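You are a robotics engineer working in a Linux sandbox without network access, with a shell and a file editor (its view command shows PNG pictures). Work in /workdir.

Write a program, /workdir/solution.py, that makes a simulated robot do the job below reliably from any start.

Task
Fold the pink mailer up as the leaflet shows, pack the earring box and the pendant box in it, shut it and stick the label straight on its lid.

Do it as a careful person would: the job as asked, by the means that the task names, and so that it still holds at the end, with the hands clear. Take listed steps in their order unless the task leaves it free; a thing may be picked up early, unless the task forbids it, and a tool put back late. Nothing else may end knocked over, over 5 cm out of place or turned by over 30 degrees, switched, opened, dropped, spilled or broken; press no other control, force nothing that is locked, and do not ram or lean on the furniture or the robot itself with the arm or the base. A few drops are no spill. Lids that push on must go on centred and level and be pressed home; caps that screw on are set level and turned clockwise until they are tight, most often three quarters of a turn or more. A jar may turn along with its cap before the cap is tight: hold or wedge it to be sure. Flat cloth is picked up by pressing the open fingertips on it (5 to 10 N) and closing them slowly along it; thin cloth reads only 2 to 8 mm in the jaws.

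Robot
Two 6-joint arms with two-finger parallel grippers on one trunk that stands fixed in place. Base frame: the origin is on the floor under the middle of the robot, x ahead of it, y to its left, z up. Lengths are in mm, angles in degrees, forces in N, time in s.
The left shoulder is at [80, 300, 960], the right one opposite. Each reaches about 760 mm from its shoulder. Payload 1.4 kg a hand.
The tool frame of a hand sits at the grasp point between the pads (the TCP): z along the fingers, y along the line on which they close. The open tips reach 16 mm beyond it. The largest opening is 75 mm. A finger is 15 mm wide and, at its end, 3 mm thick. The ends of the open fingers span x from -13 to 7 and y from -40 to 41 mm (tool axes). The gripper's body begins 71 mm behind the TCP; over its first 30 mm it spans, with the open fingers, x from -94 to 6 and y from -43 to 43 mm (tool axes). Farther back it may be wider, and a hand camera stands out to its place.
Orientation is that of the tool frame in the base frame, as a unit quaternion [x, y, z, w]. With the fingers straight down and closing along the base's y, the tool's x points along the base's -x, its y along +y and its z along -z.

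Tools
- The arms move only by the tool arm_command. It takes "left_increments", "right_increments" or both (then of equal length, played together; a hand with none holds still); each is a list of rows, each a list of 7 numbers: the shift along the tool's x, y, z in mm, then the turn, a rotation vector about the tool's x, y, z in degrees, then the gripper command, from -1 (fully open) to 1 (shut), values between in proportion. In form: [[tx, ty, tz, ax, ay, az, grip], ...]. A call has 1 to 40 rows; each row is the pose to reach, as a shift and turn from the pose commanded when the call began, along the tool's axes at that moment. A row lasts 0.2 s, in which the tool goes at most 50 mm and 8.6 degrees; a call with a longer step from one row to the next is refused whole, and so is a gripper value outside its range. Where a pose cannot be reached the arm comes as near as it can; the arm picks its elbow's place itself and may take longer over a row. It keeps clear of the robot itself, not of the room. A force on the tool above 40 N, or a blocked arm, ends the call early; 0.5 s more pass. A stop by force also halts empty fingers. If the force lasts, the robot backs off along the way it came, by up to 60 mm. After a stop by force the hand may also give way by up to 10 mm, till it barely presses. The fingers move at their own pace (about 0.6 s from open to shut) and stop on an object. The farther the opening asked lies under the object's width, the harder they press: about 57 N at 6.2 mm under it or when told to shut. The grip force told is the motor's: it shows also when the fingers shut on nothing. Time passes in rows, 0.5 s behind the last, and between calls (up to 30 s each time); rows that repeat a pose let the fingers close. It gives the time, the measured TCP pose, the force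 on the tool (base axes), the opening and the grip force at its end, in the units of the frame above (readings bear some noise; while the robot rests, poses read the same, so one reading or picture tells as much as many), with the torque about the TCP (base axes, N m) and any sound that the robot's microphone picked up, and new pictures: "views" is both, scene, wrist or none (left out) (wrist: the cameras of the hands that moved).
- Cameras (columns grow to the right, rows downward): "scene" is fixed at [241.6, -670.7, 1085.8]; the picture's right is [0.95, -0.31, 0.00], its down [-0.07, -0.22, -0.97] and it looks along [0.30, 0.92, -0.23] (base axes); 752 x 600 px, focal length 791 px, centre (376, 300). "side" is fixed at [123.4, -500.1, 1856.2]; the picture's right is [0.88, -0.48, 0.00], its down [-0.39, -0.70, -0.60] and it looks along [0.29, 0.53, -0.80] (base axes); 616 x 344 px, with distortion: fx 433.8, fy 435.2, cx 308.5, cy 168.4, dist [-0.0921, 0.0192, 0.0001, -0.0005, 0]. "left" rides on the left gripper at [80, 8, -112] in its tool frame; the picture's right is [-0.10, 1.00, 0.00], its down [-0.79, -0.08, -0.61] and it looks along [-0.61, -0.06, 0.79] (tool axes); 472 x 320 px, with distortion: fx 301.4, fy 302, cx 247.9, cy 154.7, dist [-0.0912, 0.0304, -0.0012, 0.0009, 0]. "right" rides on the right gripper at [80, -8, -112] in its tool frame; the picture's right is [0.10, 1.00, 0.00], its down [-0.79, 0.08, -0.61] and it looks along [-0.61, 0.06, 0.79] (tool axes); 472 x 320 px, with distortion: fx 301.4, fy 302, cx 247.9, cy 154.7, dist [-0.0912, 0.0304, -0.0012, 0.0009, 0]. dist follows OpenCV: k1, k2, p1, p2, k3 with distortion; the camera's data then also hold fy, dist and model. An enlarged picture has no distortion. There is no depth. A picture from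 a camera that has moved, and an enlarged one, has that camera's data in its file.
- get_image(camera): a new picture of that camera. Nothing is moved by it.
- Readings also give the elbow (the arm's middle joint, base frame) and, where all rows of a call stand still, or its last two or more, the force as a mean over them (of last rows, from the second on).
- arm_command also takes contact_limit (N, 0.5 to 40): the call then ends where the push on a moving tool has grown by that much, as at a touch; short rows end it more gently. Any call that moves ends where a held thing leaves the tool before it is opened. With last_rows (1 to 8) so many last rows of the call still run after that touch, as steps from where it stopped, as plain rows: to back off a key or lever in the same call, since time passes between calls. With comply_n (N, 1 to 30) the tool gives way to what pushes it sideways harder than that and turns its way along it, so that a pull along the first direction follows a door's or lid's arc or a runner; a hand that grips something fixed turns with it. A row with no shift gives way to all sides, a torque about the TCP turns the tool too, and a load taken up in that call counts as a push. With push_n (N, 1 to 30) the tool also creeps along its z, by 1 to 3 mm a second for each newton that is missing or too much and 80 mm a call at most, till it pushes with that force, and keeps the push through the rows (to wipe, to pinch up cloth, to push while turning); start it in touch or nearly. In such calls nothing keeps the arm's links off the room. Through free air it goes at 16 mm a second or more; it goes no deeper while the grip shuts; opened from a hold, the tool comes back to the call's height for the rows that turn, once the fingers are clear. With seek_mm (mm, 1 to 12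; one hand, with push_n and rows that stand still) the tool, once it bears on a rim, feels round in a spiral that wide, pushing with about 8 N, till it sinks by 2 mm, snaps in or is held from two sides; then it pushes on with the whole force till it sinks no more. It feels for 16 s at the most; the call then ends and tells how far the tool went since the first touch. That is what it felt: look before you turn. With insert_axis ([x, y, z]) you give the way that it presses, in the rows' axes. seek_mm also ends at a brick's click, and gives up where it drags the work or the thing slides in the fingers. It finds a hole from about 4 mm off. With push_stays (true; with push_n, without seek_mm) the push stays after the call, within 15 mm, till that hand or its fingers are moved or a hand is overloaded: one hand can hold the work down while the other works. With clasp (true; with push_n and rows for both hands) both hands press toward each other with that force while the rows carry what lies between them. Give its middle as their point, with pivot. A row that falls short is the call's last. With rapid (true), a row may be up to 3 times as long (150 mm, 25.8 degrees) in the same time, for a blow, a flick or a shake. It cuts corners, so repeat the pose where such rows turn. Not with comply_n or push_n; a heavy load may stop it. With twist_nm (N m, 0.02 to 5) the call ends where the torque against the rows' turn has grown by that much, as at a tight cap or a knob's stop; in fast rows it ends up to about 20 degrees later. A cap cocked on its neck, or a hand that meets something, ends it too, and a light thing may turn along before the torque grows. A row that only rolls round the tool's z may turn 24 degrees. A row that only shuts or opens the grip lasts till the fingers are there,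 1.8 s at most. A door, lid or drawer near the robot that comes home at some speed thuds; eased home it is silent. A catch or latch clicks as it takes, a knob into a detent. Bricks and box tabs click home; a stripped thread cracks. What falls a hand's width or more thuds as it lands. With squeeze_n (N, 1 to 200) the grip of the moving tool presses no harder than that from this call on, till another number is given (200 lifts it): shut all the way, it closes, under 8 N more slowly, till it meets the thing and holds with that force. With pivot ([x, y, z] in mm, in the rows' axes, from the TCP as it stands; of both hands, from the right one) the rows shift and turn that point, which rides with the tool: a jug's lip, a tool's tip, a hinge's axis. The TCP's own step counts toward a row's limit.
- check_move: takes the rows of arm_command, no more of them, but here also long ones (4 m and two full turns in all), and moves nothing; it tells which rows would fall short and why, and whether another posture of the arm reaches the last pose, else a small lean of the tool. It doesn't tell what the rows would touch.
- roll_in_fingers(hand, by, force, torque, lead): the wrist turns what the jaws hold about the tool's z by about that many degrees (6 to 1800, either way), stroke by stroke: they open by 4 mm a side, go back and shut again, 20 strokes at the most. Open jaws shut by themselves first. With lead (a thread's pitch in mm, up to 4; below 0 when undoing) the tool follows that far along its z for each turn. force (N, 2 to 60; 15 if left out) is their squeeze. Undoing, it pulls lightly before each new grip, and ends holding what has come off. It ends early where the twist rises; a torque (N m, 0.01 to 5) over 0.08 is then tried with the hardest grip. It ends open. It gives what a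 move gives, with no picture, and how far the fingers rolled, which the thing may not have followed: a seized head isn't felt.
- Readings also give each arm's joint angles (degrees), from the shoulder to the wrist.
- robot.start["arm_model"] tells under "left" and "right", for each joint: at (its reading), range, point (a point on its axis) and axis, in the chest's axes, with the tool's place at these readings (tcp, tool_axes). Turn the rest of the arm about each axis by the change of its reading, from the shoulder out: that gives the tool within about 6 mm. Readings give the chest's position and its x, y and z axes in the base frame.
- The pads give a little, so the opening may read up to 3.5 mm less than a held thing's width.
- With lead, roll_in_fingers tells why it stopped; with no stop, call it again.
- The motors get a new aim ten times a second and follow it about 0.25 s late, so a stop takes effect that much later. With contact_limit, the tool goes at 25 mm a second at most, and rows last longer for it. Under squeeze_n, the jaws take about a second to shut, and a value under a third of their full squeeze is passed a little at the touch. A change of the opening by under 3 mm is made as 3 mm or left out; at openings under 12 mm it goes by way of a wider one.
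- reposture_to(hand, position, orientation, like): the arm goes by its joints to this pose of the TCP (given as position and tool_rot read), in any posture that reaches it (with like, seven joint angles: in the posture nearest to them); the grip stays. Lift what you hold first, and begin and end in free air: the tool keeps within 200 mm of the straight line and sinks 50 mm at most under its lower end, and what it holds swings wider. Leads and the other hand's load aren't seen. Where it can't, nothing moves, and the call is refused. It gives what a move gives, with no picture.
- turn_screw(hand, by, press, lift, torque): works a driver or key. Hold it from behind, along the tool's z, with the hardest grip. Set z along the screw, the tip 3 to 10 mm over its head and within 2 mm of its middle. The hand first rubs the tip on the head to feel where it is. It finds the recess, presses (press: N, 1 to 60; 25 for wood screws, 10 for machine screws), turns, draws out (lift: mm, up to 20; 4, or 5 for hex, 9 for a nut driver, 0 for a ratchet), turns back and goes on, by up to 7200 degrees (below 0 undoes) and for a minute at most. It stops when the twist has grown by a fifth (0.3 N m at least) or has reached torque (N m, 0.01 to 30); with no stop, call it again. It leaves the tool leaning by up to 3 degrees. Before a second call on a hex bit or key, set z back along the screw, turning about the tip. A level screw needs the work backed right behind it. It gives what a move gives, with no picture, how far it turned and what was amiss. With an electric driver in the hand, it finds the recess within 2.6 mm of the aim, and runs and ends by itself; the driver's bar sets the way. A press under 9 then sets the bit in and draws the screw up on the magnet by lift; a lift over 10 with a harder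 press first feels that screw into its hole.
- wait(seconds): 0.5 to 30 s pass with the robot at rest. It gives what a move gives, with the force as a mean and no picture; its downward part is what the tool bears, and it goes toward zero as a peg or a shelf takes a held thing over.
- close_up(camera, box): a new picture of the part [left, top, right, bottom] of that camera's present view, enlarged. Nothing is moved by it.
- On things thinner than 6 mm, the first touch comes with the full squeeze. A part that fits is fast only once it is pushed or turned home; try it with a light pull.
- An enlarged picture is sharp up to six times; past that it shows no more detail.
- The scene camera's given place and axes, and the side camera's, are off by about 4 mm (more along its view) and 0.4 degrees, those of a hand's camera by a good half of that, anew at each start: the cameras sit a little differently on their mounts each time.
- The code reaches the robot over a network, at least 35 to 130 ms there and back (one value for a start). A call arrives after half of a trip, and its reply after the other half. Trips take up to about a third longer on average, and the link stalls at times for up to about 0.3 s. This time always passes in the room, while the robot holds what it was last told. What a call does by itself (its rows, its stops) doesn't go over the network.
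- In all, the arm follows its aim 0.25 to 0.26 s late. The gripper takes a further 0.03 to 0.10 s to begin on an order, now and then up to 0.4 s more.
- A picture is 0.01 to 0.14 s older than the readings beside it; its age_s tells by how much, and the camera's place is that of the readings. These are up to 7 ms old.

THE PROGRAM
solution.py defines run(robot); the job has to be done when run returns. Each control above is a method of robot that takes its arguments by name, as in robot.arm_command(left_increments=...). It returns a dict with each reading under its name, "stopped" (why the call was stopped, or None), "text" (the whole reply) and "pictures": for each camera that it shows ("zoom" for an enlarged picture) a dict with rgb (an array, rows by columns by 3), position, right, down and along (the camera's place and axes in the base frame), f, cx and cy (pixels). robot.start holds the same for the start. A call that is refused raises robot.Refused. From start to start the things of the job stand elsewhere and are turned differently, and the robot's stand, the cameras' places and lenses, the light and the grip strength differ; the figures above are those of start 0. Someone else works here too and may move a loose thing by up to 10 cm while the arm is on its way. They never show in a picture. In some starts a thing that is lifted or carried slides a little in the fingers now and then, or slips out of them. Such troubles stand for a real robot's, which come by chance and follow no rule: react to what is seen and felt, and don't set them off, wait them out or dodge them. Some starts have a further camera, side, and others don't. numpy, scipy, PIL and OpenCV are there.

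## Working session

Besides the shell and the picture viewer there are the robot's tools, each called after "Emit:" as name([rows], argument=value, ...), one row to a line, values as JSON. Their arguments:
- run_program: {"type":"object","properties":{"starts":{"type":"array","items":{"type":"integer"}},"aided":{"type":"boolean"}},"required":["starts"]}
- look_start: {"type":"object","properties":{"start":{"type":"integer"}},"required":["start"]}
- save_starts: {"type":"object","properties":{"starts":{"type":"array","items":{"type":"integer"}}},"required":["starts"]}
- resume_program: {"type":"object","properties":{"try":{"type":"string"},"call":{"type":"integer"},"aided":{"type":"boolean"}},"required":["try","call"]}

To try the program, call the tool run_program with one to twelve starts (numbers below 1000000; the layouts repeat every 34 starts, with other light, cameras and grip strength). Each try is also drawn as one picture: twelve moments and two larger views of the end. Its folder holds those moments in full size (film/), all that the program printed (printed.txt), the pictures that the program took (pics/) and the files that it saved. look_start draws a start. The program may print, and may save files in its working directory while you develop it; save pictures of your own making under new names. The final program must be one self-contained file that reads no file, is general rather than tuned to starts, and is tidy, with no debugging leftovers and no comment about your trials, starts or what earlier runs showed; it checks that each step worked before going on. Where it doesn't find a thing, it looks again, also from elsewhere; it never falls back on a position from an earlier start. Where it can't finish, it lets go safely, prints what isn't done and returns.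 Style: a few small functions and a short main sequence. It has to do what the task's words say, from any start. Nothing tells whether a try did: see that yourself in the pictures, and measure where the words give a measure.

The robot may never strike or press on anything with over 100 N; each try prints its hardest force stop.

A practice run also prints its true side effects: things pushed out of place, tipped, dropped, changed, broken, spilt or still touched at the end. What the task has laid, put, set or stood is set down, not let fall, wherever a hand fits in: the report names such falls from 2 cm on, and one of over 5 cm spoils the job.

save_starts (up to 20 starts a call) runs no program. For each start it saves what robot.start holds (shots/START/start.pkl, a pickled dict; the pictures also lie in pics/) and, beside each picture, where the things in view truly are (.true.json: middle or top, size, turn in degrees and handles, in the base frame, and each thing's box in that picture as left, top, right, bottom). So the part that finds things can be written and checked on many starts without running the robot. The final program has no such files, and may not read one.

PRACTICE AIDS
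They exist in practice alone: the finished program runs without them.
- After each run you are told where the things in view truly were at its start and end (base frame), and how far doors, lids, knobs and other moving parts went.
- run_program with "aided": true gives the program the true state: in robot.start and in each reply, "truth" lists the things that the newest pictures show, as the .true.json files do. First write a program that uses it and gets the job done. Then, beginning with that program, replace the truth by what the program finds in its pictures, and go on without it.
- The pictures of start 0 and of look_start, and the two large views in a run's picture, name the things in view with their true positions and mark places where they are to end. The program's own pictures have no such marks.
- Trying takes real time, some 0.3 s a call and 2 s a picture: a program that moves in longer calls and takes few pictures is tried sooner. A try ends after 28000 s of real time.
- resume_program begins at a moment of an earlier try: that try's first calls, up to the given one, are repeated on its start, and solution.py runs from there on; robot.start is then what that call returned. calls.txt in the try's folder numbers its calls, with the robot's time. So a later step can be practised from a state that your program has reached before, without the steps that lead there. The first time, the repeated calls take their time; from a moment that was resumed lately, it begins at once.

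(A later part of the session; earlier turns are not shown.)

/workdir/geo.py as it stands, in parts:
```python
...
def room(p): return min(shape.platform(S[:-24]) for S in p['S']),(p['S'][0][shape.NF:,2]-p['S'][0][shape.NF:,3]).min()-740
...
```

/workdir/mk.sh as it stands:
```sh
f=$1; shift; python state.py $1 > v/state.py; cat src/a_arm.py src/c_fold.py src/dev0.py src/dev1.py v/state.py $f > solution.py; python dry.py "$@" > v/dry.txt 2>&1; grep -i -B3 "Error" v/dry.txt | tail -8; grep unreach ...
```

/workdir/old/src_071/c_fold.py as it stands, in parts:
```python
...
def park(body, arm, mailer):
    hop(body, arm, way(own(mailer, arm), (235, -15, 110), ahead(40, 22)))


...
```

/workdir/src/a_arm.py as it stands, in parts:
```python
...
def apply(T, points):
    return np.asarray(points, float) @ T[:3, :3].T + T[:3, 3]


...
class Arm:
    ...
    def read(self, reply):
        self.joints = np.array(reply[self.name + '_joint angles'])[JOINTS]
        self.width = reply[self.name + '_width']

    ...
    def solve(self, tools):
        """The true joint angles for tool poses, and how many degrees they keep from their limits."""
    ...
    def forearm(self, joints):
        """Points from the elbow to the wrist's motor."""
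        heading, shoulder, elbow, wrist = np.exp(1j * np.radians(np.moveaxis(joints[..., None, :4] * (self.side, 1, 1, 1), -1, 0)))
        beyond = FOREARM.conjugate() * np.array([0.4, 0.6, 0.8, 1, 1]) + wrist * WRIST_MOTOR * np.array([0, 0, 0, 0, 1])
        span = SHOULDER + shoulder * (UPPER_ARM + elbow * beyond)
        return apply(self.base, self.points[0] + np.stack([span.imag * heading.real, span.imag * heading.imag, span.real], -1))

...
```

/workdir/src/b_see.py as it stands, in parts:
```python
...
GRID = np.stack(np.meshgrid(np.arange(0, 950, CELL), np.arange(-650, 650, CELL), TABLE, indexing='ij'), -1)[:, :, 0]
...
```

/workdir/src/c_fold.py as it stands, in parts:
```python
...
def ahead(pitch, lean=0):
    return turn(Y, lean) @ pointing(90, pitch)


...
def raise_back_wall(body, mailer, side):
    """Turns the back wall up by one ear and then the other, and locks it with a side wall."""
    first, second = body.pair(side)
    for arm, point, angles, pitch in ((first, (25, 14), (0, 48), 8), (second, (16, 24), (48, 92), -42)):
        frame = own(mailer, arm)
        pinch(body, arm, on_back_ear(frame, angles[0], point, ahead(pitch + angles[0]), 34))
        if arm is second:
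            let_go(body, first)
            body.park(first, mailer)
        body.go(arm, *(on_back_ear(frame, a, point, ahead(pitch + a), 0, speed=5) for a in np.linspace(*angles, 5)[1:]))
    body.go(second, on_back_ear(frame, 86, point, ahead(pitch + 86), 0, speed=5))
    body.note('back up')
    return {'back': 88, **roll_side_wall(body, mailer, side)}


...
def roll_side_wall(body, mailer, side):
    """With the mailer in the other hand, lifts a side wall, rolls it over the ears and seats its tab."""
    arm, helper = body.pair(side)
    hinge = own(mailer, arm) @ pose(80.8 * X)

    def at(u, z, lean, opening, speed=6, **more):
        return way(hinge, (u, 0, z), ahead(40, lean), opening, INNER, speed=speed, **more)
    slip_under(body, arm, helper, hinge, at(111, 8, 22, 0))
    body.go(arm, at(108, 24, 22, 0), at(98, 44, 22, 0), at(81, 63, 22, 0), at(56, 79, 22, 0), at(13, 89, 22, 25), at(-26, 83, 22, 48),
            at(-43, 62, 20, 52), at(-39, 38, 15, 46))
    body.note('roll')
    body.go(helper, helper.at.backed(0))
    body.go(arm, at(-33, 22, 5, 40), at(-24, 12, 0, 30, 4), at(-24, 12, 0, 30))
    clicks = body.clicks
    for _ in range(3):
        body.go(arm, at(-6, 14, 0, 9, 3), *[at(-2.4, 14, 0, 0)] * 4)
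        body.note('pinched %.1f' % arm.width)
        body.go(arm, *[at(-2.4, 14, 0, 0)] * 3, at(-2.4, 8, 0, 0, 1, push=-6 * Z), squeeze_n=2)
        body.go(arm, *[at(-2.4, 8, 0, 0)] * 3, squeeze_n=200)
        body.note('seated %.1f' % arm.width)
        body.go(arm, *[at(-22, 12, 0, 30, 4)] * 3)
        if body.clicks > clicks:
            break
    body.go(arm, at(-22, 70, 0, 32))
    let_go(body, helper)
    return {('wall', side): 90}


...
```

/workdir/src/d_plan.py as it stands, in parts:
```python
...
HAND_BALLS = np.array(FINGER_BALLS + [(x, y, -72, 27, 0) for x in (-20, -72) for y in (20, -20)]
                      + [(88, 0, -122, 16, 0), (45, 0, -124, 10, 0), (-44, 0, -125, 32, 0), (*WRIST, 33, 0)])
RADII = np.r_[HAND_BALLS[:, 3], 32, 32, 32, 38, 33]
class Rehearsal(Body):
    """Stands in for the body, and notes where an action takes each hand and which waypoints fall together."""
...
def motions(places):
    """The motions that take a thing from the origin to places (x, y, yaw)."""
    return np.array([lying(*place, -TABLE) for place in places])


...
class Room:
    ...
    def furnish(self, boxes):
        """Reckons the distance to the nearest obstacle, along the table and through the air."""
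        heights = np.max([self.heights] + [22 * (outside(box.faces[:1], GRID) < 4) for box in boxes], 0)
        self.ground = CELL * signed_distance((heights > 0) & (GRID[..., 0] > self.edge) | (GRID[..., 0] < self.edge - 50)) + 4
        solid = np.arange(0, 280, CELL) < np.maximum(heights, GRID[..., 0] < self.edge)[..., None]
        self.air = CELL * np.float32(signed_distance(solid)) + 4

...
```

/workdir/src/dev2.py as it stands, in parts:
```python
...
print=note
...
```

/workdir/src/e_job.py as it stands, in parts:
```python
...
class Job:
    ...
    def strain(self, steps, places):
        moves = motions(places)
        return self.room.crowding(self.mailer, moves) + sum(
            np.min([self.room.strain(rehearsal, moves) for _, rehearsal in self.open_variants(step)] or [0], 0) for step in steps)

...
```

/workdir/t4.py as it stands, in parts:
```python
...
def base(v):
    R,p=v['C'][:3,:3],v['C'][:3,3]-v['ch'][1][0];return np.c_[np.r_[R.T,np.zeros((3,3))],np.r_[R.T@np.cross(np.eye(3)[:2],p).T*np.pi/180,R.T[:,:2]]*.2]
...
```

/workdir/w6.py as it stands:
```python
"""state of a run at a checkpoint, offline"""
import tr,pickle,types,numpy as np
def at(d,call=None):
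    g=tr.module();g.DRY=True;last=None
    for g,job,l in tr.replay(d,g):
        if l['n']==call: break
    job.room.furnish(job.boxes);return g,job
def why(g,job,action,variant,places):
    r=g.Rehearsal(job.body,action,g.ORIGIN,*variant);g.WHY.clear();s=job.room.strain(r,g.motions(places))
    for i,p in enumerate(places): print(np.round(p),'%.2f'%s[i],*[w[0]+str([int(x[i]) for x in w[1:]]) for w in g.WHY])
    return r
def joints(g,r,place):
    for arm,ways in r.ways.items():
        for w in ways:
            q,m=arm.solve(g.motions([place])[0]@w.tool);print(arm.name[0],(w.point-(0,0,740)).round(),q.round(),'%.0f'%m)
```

View /workdir/v/a.png

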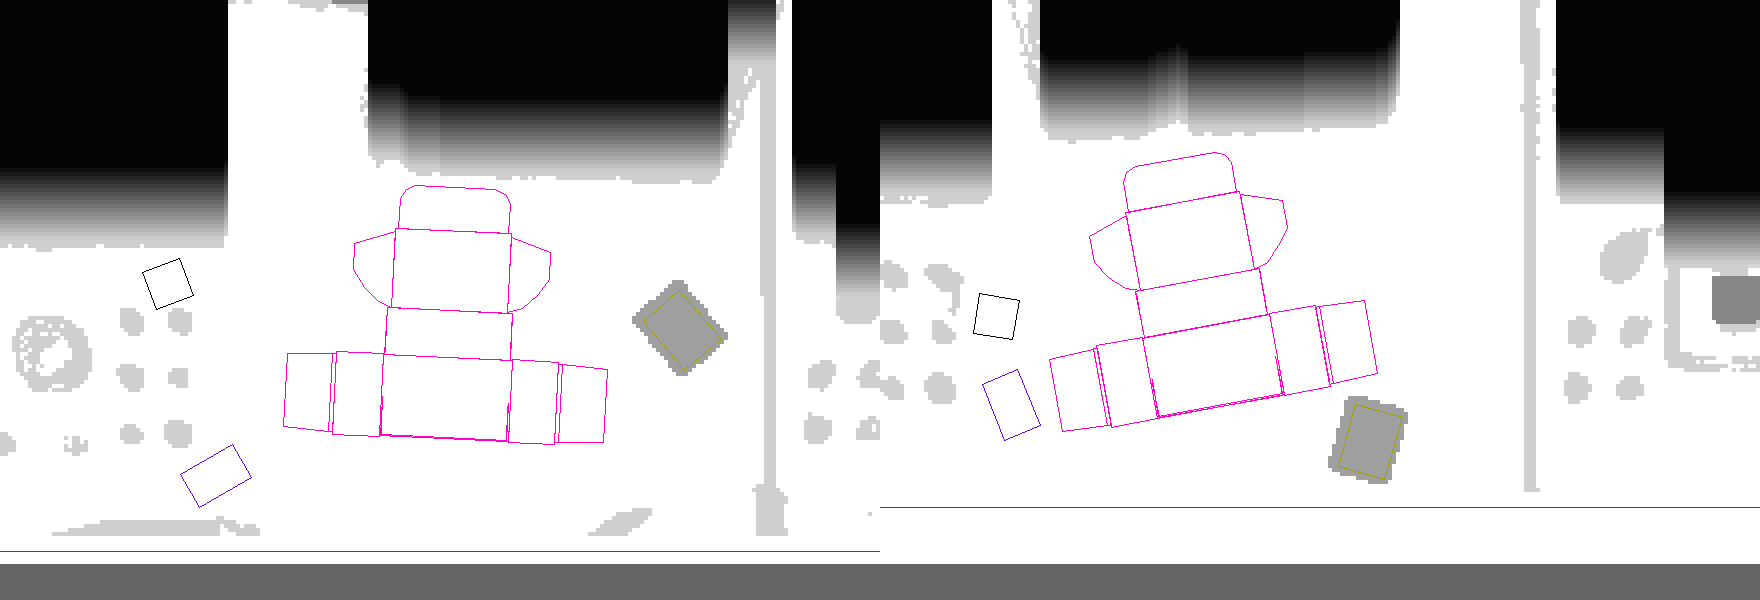

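```bash
cd /workdir && cat >> w6.py <<'EOF'
def pairs(g,r,place):
    M=g.motions([place])[0];B=[]
    for arm,ways in r.ways.items():
        q,m=arm.solve(M@np.array([w.tool for w in ways]))
        h=np.array([g.apply(M@w.tool,g.HAND_BALLS[:,:3]+np.outer(g.HAND_BALLS[:,4],g.Y)*w.opening/2) for w in ways]);B.append(np.concatenate([h,arm.forearm(q)],1))
    W=list(r.ways.values())
    for i,j in r.meetings:
        d=np.linalg.norm(B[0][i,6:,None]-B[1][j,None,6:],axis=-1)-g.RADII[6:]-g.RADII[6:,None];a,b=np.unravel_index(d.argmin(),d.shape)
        if d.min()<45: print((W[0][i].point-(0,0,740)).round(),(W[1][j].point-(0,0,740)).round(),'%.0f'%d.min(),a,b,B[0][i,6+a].round(),B[1][j,6+b].round())
EOF
cat > /tmp/a.py <<'EOF'
import w6,w7,numpy as np,cv2
g,job=w6.at('089_start24',205)
r=w6.why(g,job,g.raise_back_wall,(1,),[(377,-7,-93)]);w6.pairs(g,r,(377,-7,-93))
print(job.body.left.base[:3,3],job.body.right.base[:3,3],job.body.left.offsets,job.body.right.offsets)
g,job=w6.at('089_start8',99)
r=w6.why(g,job,g.crease_front_wall,(-1,27),[(402,132,-74)]);w6.pairs(g,r,(402,132,-74))
print(job.body.left.offsets,job.body.right.offsets)
EOF
python - < /tmp/a.py; cat shape.py
```

```text
[377  -7 -93] 0.78 l[34, 61] r[17, 25] a[3]
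[-78.  28.  19.] [48.  0. 22.] 16 12 12 [359.  33. 966.] [337. -46. 970.]
[-78.  28.  19.] [57.  0. 12.] 3 12 12 [359.  33. 966.] [339. -32. 959.]
[-78.  28.  19.] [57.  0. 12.] 3 12 12 [359.  33. 966.] [339. -32. 959.]
[-78.  28.  19.] [75.  0. 14.] 11 12 12 [359.  33. 966.] [339. -41. 961.]
[-78.  28.  19.] [78.  0. 14.] 10 12 12 [359.  33. 966.] [339. -40. 961.]
[-78.  28.  19.] [78.  0. 14.] 10 12 12 [359.  33. 966.] [339. -40. 961.]
[-78.  28.  19.] [78.  0. 14.] 10 12 12 [359.  33. 966.] [339. -40. 961.]
[-78.  28.  19.] [78.  0. 14.] 10 12 12 [359.  33. 966.] [339. -40. 961.]
[-78.  28.  19.] [78.  0. 14.] 10 12 12 [359.  33. 966.] [339. -40. 961.]
[-78.  28.  19.] [78.  0. 14.] 10 12 12 [359.  33. 966.] [339. -40. 961.]
[-78.  28.  19.] [78.  0. 14.] 10 12 12 [359.  33. 966.] [339. -40. 961.]
[-78.  28.  19.] [78.  0.  8.] 11 12 12 [359.  33. 966.] [339. -40. 955.]
[-78.  28.  19.] [78.  0.  8.] 11 12 12 [359.  33. 966.] [339. -40. 955.]
[-78.  28.  19.] [78.  0.  8.] 11 12 12 [359.  33. 966.] [339. -40. 955.]
[-78.  28.  19.] [78.  0.  8.] 11 12 12 [359.  33. 966.] [339. -40. 955.]
[-78.  28.  19.] [59.  0. 12.] 6 12 12 [359.  33. 966.] [339. -35. 959.]
[-78.  28.  19.] [59.  0. 12.] 6 12 12 [359.  33. 966.] [339. -35. 959.]
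[-78.  28.  19.] [59.  0. 12.] 6 12 12 [359.  33. 966.] [339. -35. 959.]
[-78.  28.  19.] [75.  0. 14.] 11 12 12 [359.  33. 966.] [339. -41. 961.]
[-78.  28.  19.] [78.  0. 14.] 10 12 12 [359.  33. 966.] [339. -40. 961.]
[-78.  28.  19.] [78.  0. 14.] 10 12 12 [359.  33. 966.] [339. -40. 961.]
[-78.  28.  19.] [78.  0. 14.] 10 12 12 [359.  33. 966.] [339. -40. 961.]
[-78.  28.  19.] [78.  0. 14.] 10 12 12 [359.  33. 966.] [339. -40. 961.]
[-78.  28.  19.] [78.  0. 14.] 10 12 12 [359.  33. 966.] [339. -40. 961.]
[-78.  28.  19.] [78.  0. 14.] 10 12 12 [359.  33. 966.] [339. -40. 961.]
[-78.  28.  19.] [78.  0. 14.] 10 12 12 [359.  33. 966.] [339. -40. 961.]
[-78.  28.  19.] [78.  0.  8.] 11 12 12 [359.  33. 966.] [339. -40. 955.]
[-78.  28.  19.] [78.  0.  8.] 11 12 12 [359.  33. 966.] [339. -40. 955.]
[-78.  28.  19.] [78.  0.  8.] 11 12 12 [359.  33. 966.] [339. -40. 955.]
[-78.  28.  19.] [78.  0.  8.] 11 12 12 [359.  33. 966.] [339. -40. 955.]
[-78.  28.  19.] [59.  0. 12.] 6 12 12 [359.  33. 966.] [339. -35. 959.]
[-78.  28.  19.] [59.  0. 12.] 6 12 12 [359.  33. 966.] [339. -35. 959.]
[-78.  28.  19.] [59.  0. 12.] 6 12 12 [359.  33. 966.] [339. -35. 959.]
[-78.  28.  19.] [75.  0. 14.] 11 12 12 [359.  33. 966.] [339. -41. 961.]
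[-78.  28.  19.] [78.  0. 14.] 10 12 12 [359.  33. 966.] [339. -40. 961.]
[-78.  28.  19.] [78.  0. 14.] 10 12 12 [359.  33. 966.] [339. -40. 961.]
[-78.  28.  19.] [78.  0. 14.] 10 12 12 [359.  33. 966.] [339. -40. 961.]
[-78.  28.  19.] [78.  0. 14.] 10 12 12 [359.  33. 966.] [339. -40. 961.]
[-78.  28.  19.] [78.  0. 14.] 10 12 12 [359.  33. 966.] [339. -40. 961.]
[-78.  28.  19.] [78.  0. 14.] 10 12 12 [359.  33. 966.] [339. -40. 961.]
[-78.  28.  19.] [78.  0. 14.] 10 12 12 [359.  33. 966.] [339. -40. 961.]
[-78.  28.  19.] [78.  0.  8.] 11 12 12 [359.  33. 966.] [339. -40. 955.]
[-78.  28.  19.] [78.  0.  8.] 11 12 12 [359.  33. 966.] [339. -40. 955.]
[-78.  28.  19.] [78.  0.  8.] 11 12 12 [359.  33. 966.] [339. -40. 955.]
[-78.  28.  19.] [78.  0.  8.] 11 12 12 [359.  33. 966.] [339. -40. 955.]
[-78.  28.  19.] [59.  0. 12.] 6 12 12 [359.  33. 966.] [339. -35. 959.]
[-78.  28.  19.] [59.  0. 12.] 6 12 12 [359.  33. 966.] [339. -35. 959.]
[-78.  28.  19.] [59.  0. 12.] 6 12 12 [359.  33. 966.] [339. -35. 959.]
[-78.  28.  19.] [59.  0. 70.] 23 12 12 [359.  33. 966.] [ 339.  -36. 1017.]
[-78.  28.  19.] [59.  0. 70.] 23 12 12 [359.  33. 966.] [ 339.  -36. 1017.]
[-78.  28.  19.] [59.  0. 70.] 23 12 12 [359.  33. 966.] [ 339.  -36. 1017.]
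[-78.  28.  19.] [59.  0. 70.] 23 12 12 [359.  33. 966.] [ 339.  -36. 1017.]
[-78.  11.  92.] [59.  0. 70.] 6 12 12 [ 341.   33. 1038.] [ 339.  -36. 1017.]
[27.06 12.12 -4.03] [16.5  -6.25 -2.56] [ 0.42 -0.5   0.66  6.04  0.21  5.36] [ 0.26  1.24 -0.94 -1.19 -0.31  5.15]
[402 132 -74] 0.00 l[15, 29] r[12, 42] a[38]
[-30. -32.  43.] [78. 44.  1.] 43 2 7 [360. 130. 901.] [429.  59. 926.]
[-30. -24.  39.] [78. 44.  1.] 42 2 7 [365. 132. 896.] [429.  59. 926.]
[-30. -17.  32.] [78. 44.  1.] 42 2 7 [369. 133. 889.] [429.  59. 926.]
[-30. -11.  25.] [78. 44.  1.] 44 2 6 [372. 134. 881.] [447.  64. 890.]
[-30.  -7.  16.] [78. 44.  1.] 42 2 0 [373. 134. 872.] [444.  84. 831.]
[-30.  -8.   4.] [78. 44.  1.] 38 2 0 [372. 134. 860.] [444.  84. 831.]
[-30.  -8.  25.] [78. 44.  1.] 44 2 6 [371. 134. 881.] [447.  64. 890.]
[-0.4   0.71 -0.65 -3.52 -0.53  5.39] [-0.31  0.54 -0.04  0.64 -0.77 -0.38]
import numpy as np,cv2
from scipy.spatial import cKDTree
def seg(a,b,r,step=12):
    n=int(np.linalg.norm(np.subtract(a,b))/step)+2
    return np.c_[np.linspace(a,b,n),np.full(n,r)]
def hand(w):
    S=[]
    for s in(1,-1):
        for z,x0,t in((14,-5,3),(5,-13,5),(-11,-29,7),(-28,-45,13),(-42,-65,19),(-56,-96,24)):
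            S.append(seg((6.5-t/2,s*(w/2+t/2),z),(x0+t/2,s*(w/2+t/2),z),t/2,8))
    global NF;NF=sum(map(len,S))
    for y in(-31,-10,10,31): S.append(seg((-6,y,-77),(-86,y,-77),12))
    S+=[seg((-44,0,-100),(-44,0,-175),30),seg((0,0,-124),(85,0,-124),7),[[90,0,-122,14]]]
    return np.vstack(S)
def spheres(arm,q,w):
    T,P,A=arm.chain(q);H=hand(w);H[:,:3]=H[:,:3]@T[:3,:3].T+T[:3,3]
    c=T[:3,:3]@(-44,0,-166)+T[:3,3];d=A[4]*np.sign(A[4]@(P[4]-c))
    return np.vstack([H,seg(c,c+d*76,33),seg(c+d*60,P[3],30),seg(P[3]-A[3]*15,P[3]+A[3]*15,30),seg(P[3],P[2],30),seg(P[2],P[1],32)])
def gap(a,b):
    D=np.linalg.norm(a[:,None,:3]-b[:,:3],axis=2)-a[:,None,3]-b[:,3];return D.min()
def platform(a):
    d=np.c_[a[:,0]-162,a[:,2]-860];return (np.linalg.norm(np.maximum(d,0),axis=1)+np.minimum(d.max(1),0)-a[:,3]).min()
if __name__=='__main__':
    from lg import *;from rect import proj
    L=load('019');l=[l for l in L if 'zoom' in l.get('pictures',{})][1];ims=[]
    for p,r in((L[0]['pictures']['side'],L[0]),(dict(L[0]['pictures']['scene'],rgb=cv2.imread(sorted(glob.glob('runs/019*/film/*'))[11])[...,::-1]),L[-2])):
        im=p['rgb'][...,::-1].copy();print(im.shape)
        for h,o in(('right',[0.62,0.19,-0.3,0.36,1.87,-2.42]),('left',[1.22,-1.65,2.79,-3.69,1.26,-0.47])):
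            a=G['Arm'](h,L[0]);a.read(r);S=spheres(a,a.joints+o,a.width)
            for s,u in zip(S[::2],proj(p,S[::2,:3])):
                z=(s[:3]-p['position'])@p['along']
                if z>50 and abs(u).max()<3000: cv2.circle(im,tuple(u.astype(int)),int(s[3]*p['f']/z),(0,255,0) if h=='right' else (0,0,255))
        ims.append(cv2.resize(im,(600,im.shape[0]*600//im.shape[1])))
    cv2.imwrite('v/a.jpg',np.vstack(ims))
```

```bash
cd /workdir && for d in runs/089*; do grep -A1 -h "back up" $d/notes.txt | tr -s ' ' | tr '\n' ' '; grep -h "stand the back wall up and roll a side wall [0-9]" $d/notes.txt | cut -c44-; done; cat > /tmp/a.py <<'EOF'
import w6,numpy as np,re
g,job=w6.at('089_start2',100)
for a in job.body.arms: a.base=np.eye(4);a.offsets*=0
job.room.heights=125*(g.GRID[...,0]<168);job.room.edge=190;job.room.furnish([])
src=open('src/c_fold.py').read()
P=np.array(list(g.product(range(300,501,20),range(-160,161,20),range(-120,-59,10))));M=g.motions(P)
def test(name,subs):
    s=src
    for a,b in subs: assert a in s,a;s=s.replace(a,b)
    exec(s,g.__dict__);r=g.Rehearsal(job.body,g.raise_back_wall,g.ORIGIN,1);g.WHY.clear();st=job.room.strain(r,M);ok=st<.12
    c=[int(g.WHY[2][1][(P==(x,0,-90)).all(1)][0]) for x in(340,380,420)]
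    print(name,ok.sum(),c,P[ok].min(0) if ok.any() else '',P[ok].max(0) if ok.any() else '')
lean=lambda a,b:[("at(-33, 22, 5, 40), at(-24, 12, 0, 30, 4), at(-24, 12, 0, 30)",f"at(-33, 22, {a+3}, 40), at(-24, 12, {a}, 30, 4)"),("at(-6, 14, 0,",f"at(-6, 14, {b},"),("at(-2.4, 14, 0,",f"at(-2.4, 14, {b},"),("at(-2.4, 8, 0,",f"at(-2.4, 8, {b},"),("at(-22, 12, 0,",f"at(-22, 12, {a},"),("at(-22, 70, 0, 32))",f"at(-22, 70, {a}, 32));body.park(arm,mailer)")]
roll=lambda p,v:[("(u, 0, z), ahead(40, lean)",f"(u, {v}, z), ahead({p}, lean)")]
hel=lambda p1,a,p2:[("(0, 48), 8), (second, (16, 24), (48, 92), -42)",f"(0, {a}), {p1}), (second, (20, 24), ({a}, 92), {p2})")]
test('now',[]);test('lean',lean(10,4));test('lean0',lean(8,0))
for p,v in((46,5),(30,-8),(25,-15)):
  for h in((8,48,-42),(12,46,-34)): test(f'roll{p} {h}',lean(10,4)+roll(p,v)+hel(*h))
EOF
python - < /tmp/a.py
```

```text
184 back up B86 M426,43,-106 188 under [115.6 0.2 5. ] rO8 rT4 rI4 M423,44,-106 wall 0.05 [1]  
199 back up B87 rBE92 M395,-74,-75 203 under [113.4 0.3 5.6] lO8 lT5 lI4 wall 0.04 [-1]  
174 back up B85 lBE91 178 under [116.2 1.1 5.5] lO9 lT5 lI4 M414,-23,-75 wall 0.06 [-1]  
228 back up B84 lBE90 M380,37,-118 232 under [118.8 -0.1 5.6] lO7 lT5 lI4 rBE86 M388,32,-123 wall 0.17 [-1]  
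186 back up B84 M433,-3,-94 190 under [116.3 3.8 7.7] lBE88 rO8 rT5 rI4 M432,0,-89 wall 0.50 [1]  
171 back up B84 rBE91 M441,11,-107 175 under [116.8 0.8 5.6] rO8 rT4 rI4 M435,15,-106 wall 0.05 [1]  
172 back up B83 rBE90 M411,67,-103 176 under [114.1 0.5 6.4] rO7 rT4 rI4 M406,71,-100 wall 0.04 [1]  
229 back up B85 lBE91 M401,-38,-71 233 under [115.8 0.4 5.7] lO9 lT5 lI4 M397,-41,-73 wall 0.06 [-1]  
199 back up B85 M348,169,-122 203 under [122. -0.3 8. ] lO8 lT6 lI6 rBE83 M362,168,-131 wall 0.39 [-1]  
wall 0.42 [-1]  
now 14 [-1, 7, 14] [ 380 -120 -110] [420 100 -70]
lean 135 [19, 28, 35] [ 340 -160 -110] [420 100 -60]
lean0 69 [5, 14, 21] [ 340 -160 -110] [420 100 -60]
roll46 (8, 48, -42) 154 [24, 33, 40] [ 340 -160 -110] [420 100 -60]
roll46 (12, 46, -34) 203 [19, 29, 37] [ 360 -160 -120] [440 120 -60]
roll30 (8, 48, -42) 152 [19, 27, 35] [ 340 -160 -110] [420 100 -60]
roll30 (12, 46, -34) 200 [28, 37, 44] [ 360 -160 -110] [440 120 -60]
roll25 (8, 48, -42) 161 [21, 30, 37] [ 340 -160 -110] [420 120 -60]
roll25 (12, 46, -34) 215 [33, 41, 49] [ 340 -160 -110] [440 120 -60]
```

```bash
cd /workdir && wc src/*.py && cat src/a_arm.py
```

```text
  310  1611 13441 src/a_arm.py
  339  1976 16419 src/b_see.py
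   53   168  2673 src/base0.py
  317  1992 14962 src/c_fold.py
  149  1039  8438 src/d_plan.py
   36   155  2434 src/dev0.py
   28   125  1778 src/dev1.py
   73   354  5443 src/dev2.py
  286  1586 15006 src/e_job.py
 1591  9006 80594 total
import re
from copy import copy
from dataclasses import dataclass, field, replace
from functools import cached_property, partial
from itertools import product, takewhile

import cv2
import numpy as np
from scipy import ndimage, sparse
from scipy.optimize import least_squares
from scipy.sparse.csgraph import dijkstra
from scipy.spatial import cKDTree
from scipy.spatial.transform import Rotation

HANDS = ('left', 'right')
TABLE = 740.0
X, Y, Z = np.eye(3)
JOINTS = [0, 1, 3, 4, 5, 6]
STIFFNESS = np.array([80, 80, 80, 10, 10, 10.0])
STRAIGHT_ELBOW = 33
WRIST = np.array([-44.05, 0, -166.3])
SHOULDER, UPPER_ARM, FOREARM, WRIST_LINK, WRIST_MOTOR = 40.9 + 20j, 264, 245 + 60j, 74, 74 - 70j
LAG, LAG_BY_LOAD = np.array([0.35, -0.08, 0.43, 0.6, 0.56, 0.62]), np.array([0, 3.4, 1.45, 3.9, 5.5, 0])
SAG, SAG_BY_LOAD = np.array([0.02, -0.19, 0.09, 0, 0.04, 0.05]), np.array([0, 1, 0.2, 0.6, 3.8, 0])
BACKLASH = np.array([0.19, 0.04, 0.02, 0.1, 0.1, 0.08])
DROOP = np.array([0, 1.2, 1, 4.3, 6, 2])
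HAND_MIDDLE = np.array([-30, 0, -90])


class Mishap(Exception):
    """Something did not go as meant."""


def unit(v):
    v = np.asarray(v, float)
    return v / np.linalg.norm(v, axis=-1, keepdims=True)


def turn(axis, degrees):
    return cv2.Rodrigues(np.asarray(axis, float) * np.radians(degrees))[0]


def turn_of(R):
    return Rotation.from_matrix(R[:3, :3]).as_rotvec(degrees=True)


def pose(position=(0, 0, 0), R=np.eye(3)):
    T = np.eye(4)
    T[:3, :3], T[:3, 3] = R, position
    return T


def lying(x, y, yaw, height=0):
    return pose((x, y, TABLE + height), turn(Z, yaw))


def place_of(frame):
    return np.array([*frame[:2, 3], np.degrees(np.arctan2(frame[1, 0], frame[0, 0]))])


def nudge(change):
    return pose(change[:3], turn(change[3:], 1))


def own(frame, arm):
    """The frame with its first axis toward the arm's own side."""
    return frame @ np.diag([arm.side, 1, 1, 1])


def inverse(T):
    return pose(-T[:3, :3].T @ T[:3, 3], T[:3, :3].T)


def apply(T, points):
    return np.asarray(points, float) @ T[:3, :3].T + T[:3, 3]


def shifted(T, shift):
    return pose(T[:3, 3] + shift, T[:3, :3])


def between(A, B, t):
    return pose(A[:3, 3] * (1 - t) + B[:3, 3] * t, A[:3, :3] @ turn(turn_of(inverse(A) @ B), t))


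def apart(A, B):
    return np.linalg.norm(A[:3, 3] - B[:3, 3]), np.linalg.norm(turn_of(inverse(A) @ B))


def pointing(heading, pitch, roll=0):
    """Tool axes with the fingers raised by pitch from straight down toward heading."""
    return turn(Z, heading) @ turn(Y, -pitch) @ np.diag([-1.0, 1, -1]) @ turn(Z, roll)


@dataclass
class Way:
    """A waypoint: the point tip of the tool lies at point and pushes with push. speed is in mm a row, None for brisk."""
    point: np.ndarray
    R: np.ndarray
    opening: float
    tip: np.ndarray
    push: np.ndarray = field(default_factory=lambda: np.zeros(3))
    speed: float = None

    @property
    def tool(self):
        return pose(self.point - self.R @ self.tip, self.R)

    def backed(self, up, back=0):
        """The waypoint so far above this one and back along the fingers, with no push."""
        return replace(self, point=self.point + up * Z - back * self.R[:, 2], push=np.zeros(3), speed=None)

    def above(self, height):
        return self.backed(max(0, TABLE + height - self.point[2]))

    def carried(self, motion, **changes):
        return replace(self, point=apply(motion, self.point), R=motion[:3, :3] @ self.R, **changes)


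def way(frame, point, R, opening=0, finger=0, push=(0, 0, 0), speed=None):
    """A waypoint of a fingertip, given in a frame. In a mirrored frame it is the mirror image."""
    flip = np.sign(np.linalg.det(frame))
    return Way(apply(frame, point), frame[:3, :3] @ R @ np.diag([1, flip, 1]), opening,
               np.array([6.5, flip * finger * opening / 2, 16]), frame[:3, :3] @ push, speed)


class Arm:
    """One arm's kinematics, with the errors of its joints' zeros (offsets) and of its mounting (base)."""

    def __init__(self, name, start):
        model, chest = start['arm_model'][name], np.array(start['chest position'])
        self.name = name
        self.side = 1 if name == 'right' else -1
        self.zero = np.array(model['at'])[JOINTS]
        self.points = np.array(model['point'])[JOINTS] + chest
        self.axes = unit(np.array(model['axis'])[JOINTS])
        self.low, self.high = np.array(model['range'])[JOINTS].T
        self.low[2] = STRAIGHT_ELBOW
        self.tool = pose(np.array(model['tcp']) + chest, Rotation.from_matrix(np.transpose(model['tool_axes'])).as_matrix())
        self.offsets, self.base = np.zeros(6), np.eye(4)
        self.read(start)
        self.aim, self.trend = self.joints, np.zeros(6)
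        self.start_afresh(min(75.0, self.width))

    def read(self, reply):
        self.joints = np.array(reply[self.name + '_joint angles'])[JOINTS]
        self.width = reply[self.name + '_width']

    def start_afresh(self, opening):
        self.goal = self.links + self.offsets
        self.at = Way(self.pose[:3, 3], self.pose[:3, :3], opening, np.zeros(3))

    def load(self, joints):
        """The lever of the hand's weight about each joint, in metres."""
        T, points, axes = self.chain(joints)
        return -np.cross(axes, apply(T, HAND_MIDDLE) - points)[:, 2] / 1000

    @property
    def links(self):
        """The joint angles as read, with what the gears give."""
        return self.joints + DROOP * self.load(self.joints) + BACKLASH * np.tanh(5 * (self.joints - self.aim))

    @property
    def pose(self):
        return self.forward(self.links + self.offsets)

    @property
    def fingertip(self):
        return apply(self.pose, self.at.tip)

    def chain(self, joints):
        R, t, points, axes = self.base[:3, :3], self.base[:3, 3], np.empty((6, 3)), np.empty((6, 3))
        for i, angle in enumerate(joints - self.zero):
            points[i], axes[i] = R @ self.points[i] + t, R @ self.axes[i]
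            R = R @ turn(self.axes[i], angle)
            t = points[i] - R @ self.points[i]
        return pose(t, R) @ self.tool, points, axes

    def forward(self, joints):
        return self.chain(joints)[0]

    def solve(self, tools):
        """The true joint angles for tool poses, and how many degrees they keep from their limits."""
        tools = inverse(self.base) @ tools
        x, y, z = np.moveaxis(tools[..., :3, :] @ (*WRIST, 1) - self.points[0], -1, 0)
        heading = np.arctan2(y, x)
        level = np.moveaxis(tools[..., 0, :3] + 1j * tools[..., 1, :3], -1, 0) * np.exp(-1j * heading)
        pitch = np.arctan2(-level[2].real, -tools[..., 2, 2])
        side, roll = -np.arcsin(level[2].imag), np.arctan2(level[0].imag, level[1].imag)
        span = z + 1j * np.hypot(x, y) - SHOULDER + WRIST_LINK * np.exp(1j * pitch)
        bend = np.arccos(np.clip((abs(span) ** 2 - UPPER_ARM ** 2 - abs(FOREARM) ** 2) / (2 * UPPER_ARM * abs(FOREARM)), -1, 1))
        shoulder = np.angle(span / (UPPER_ARM + abs(FOREARM) * np.exp(1j * bend)))
        elbow = bend + np.angle(FOREARM)
        joints = np.degrees(np.stack([self.side * heading, shoulder, elbow, pitch - shoulder - elbow + np.pi,
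                                      self.side * side + np.pi / 2, self.side * roll], -1))
        return joints, np.minimum(joints - self.offsets - self.low, self.high + self.offsets - joints).min(-1)

    def forearm(self, joints):
        """Points from the elbow to the wrist's motor."""
        heading, shoulder, elbow, wrist = np.exp(1j * np.radians(np.moveaxis(joints[..., None, :4] * (self.side, 1, 1, 1), -1, 0)))
        beyond = FOREARM.conjugate() * np.array([0.4, 0.6, 0.8, 1, 1]) + wrist * WRIST_MOTOR * np.array([0, 0, 0, 0, 1])
        span = SHOULDER + shoulder * (UPPER_ARM + elbow * beyond)
        return apply(self.base, self.points[0] + np.stack([span.imag * heading.real, span.imag * heading.imag, span.real], -1))

    def rows(self, start, end):
        """The rows between two waypoints. The tip goes straight and the hand turns as the joints would."""
        first, last = self.solve(np.array([start.tool, end.tool]))[0]
        size = max(np.linalg.norm(end.point - apply(start.tool, end.tip)), 0.5 * abs(end.opening - start.opening))
        least = max(apart(start.tool, end.tool)[1] / 4.5, abs(last - first).max() / 8, np.linalg.norm(end.push - start.push) / 2.5)
        if end.speed:
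            shares = np.linspace(0, 1, int(max(size / end.speed, least)) + 2)
        else:
            shares = 0.5 - 0.5 * np.cos(np.linspace(0, np.pi, int(max(0.9 * np.sqrt(size), size / 23, least)) + 2))
        return [Way(start.point + t * (end.point - start.point), self.forward(first + t * (last - first))[:3, :3],
                    start.opening + t * (end.opening - start.opening), start.tip + t * (end.tip - start.tip),
                    start.push + t * (end.push - start.push)) for t in shares[1:-1]] + [end]

    def aim_for(self, joints, row):
        """The joint command that takes the soft, sticky arm to the true angles joints with the row's push."""
        self.trend = np.clip(self.trend + (joints - self.goal) / 0.1, -1, 1)
        self.goal, self.at = joints, row
        T, points, axes = self.chain(joints)
        give = np.degrees(np.cross(axes, apply(T, row.tip) - points) @ row.push / 1000 / STIFFNESS)
        give /= max(1, *np.divide(apart(T, self.forward(joints + give)), (70, 13)))
        load = self.load(joints)
        aim = joints - self.offsets - SAG - (DROOP + SAG_BY_LOAD) * load + (BACKLASH + LAG + LAG_BY_LOAD * abs(load)) * self.trend + give
        return np.r_[np.clip(aim, self.low + 0.5, self.high - 0.5), row.opening]

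    def follow(self, ways):
        for end in ways:
            for row in self.rows(self.at, end):
                joints, room = self.solve(row.tool)
                if room < 1:
                    unreachable(self, row, joints, room)
                yield self.aim_for(joints, row)


class Body:
    def __init__(self, robot):
        self.robot = robot
        self.left, self.right = self.arms = [Arm(hand, robot.start) for hand in HANDS]
        self.clicks = 0

    def hear(self, reply):
        for arm in self.arms:
            arm.read(reply)
        self.clicks += 'click' in reply.get('heard', '')
        return reply['stopped']

    def send(self, aims, **options):
        """Plays rows of joint commands and openings, by arm."""
        rows = {arm: [np.r_[arm.aim, aims[arm][0][6]]] for arm in aims}
        for k in range(max(map(len, aims.values()))):
            ends = {arm: (rows[arm][-1], aim[min(k, len(aim) - 1)]) for arm, aim in aims.items()}
            size = max(max(np.divide(apart(arm.forward(a[:6]), arm.forward(b[:6])), (44, 7.6))) for arm, (a, b) in ends.items())
            for arm in aims:
                rows[arm] += list(np.linspace(*ends[arm], int(size) + 2)[1:])
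        for first in range(1, max(map(len, rows.values())), 40):
            call = {}
            for arm in aims:
                part, back = rows[arm][first:first + 40], inverse(arm.forward(arm.aim))
                steps = [(back @ arm.forward(row[:6]), np.clip(1 - row[6] / 37.5, -1, 1)) for row in part]
                call[arm.name + '_increments'] = [np.r_[T[:3, 3], turn_of(T), grip].tolist() for T, grip in steps]
                arm.aim = part[-1][:6]
            if stop := self.hear(self.robot.arm_command(**call, **options)):
                return self.after_stop(stop, {arm: rows[arm][first:] for arm in aims}, options)

    def after_stop(self, stop, rows, options):
        """Card that flicks off a finger ends a call just as a lost load does. The move goes on; the fingers' width tells which it was."""
        note(stop)
        rest = {arm: [np.r_[arm.aim, arm.at.opening]] for arm in self.arms}
        for arm in self.arms:
            arm.aim = arm.joints
        if slip := re.search(r'row (\d+).*held thing', stop):
            return self.send({**rest, **{arm: rows[arm][int(slip[1]) - 1:] for arm in rows}}, **options)
        for arm in self.arms:
            arm.trend = np.zeros(6)
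            arm.start_afresh(arm.at.opening)
        raise Mishap(stop)

    def go(self, arm, *ways, **options):
        self.send({arm: list(arm.follow(ways))}, **options)

    def together(self, frame, point, R):
        """Both arms at once, to mirrored waypoints."""
        self.send({arm: list(arm.follow([way(own(frame, arm), point, R)])) for arm in self.arms})

    def hop(self, arm, end, height=110):
        """Over everything to a waypoint."""
        self.go(arm, replace(arm.at, push=np.zeros(3)), arm.at.above(height), end.above(height), end)

    def park(self, arm, mailer):
        """To the place beside the mailer from where the hand's camera sees all of it."""
        frame = lying(*np.clip(mailer[:2, 3], (390, -90), (500, 110)), -90)
        self.hop(arm, way(own(frame, arm), (240, -80, 150), pointing(122, 38)))

    def wait(self, seconds):
        self.hear(self.robot.wait(seconds=seconds))

    def feel(self, arm, thinnest, thickest):
        if not thinnest <= arm.width <= thickest:
            raise Mishap(f'the {arm.name} fingers stand {arm.width} mm apart')

    def expect(self, arm, tolerance, otherwise):
        if np.linalg.norm(arm.fingertip - arm.at.point) > tolerance:
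            raise Mishap(otherwise)

    def pair(self, side):
        """The arm of a side and the other one."""
        return self.arms[::-side]
```

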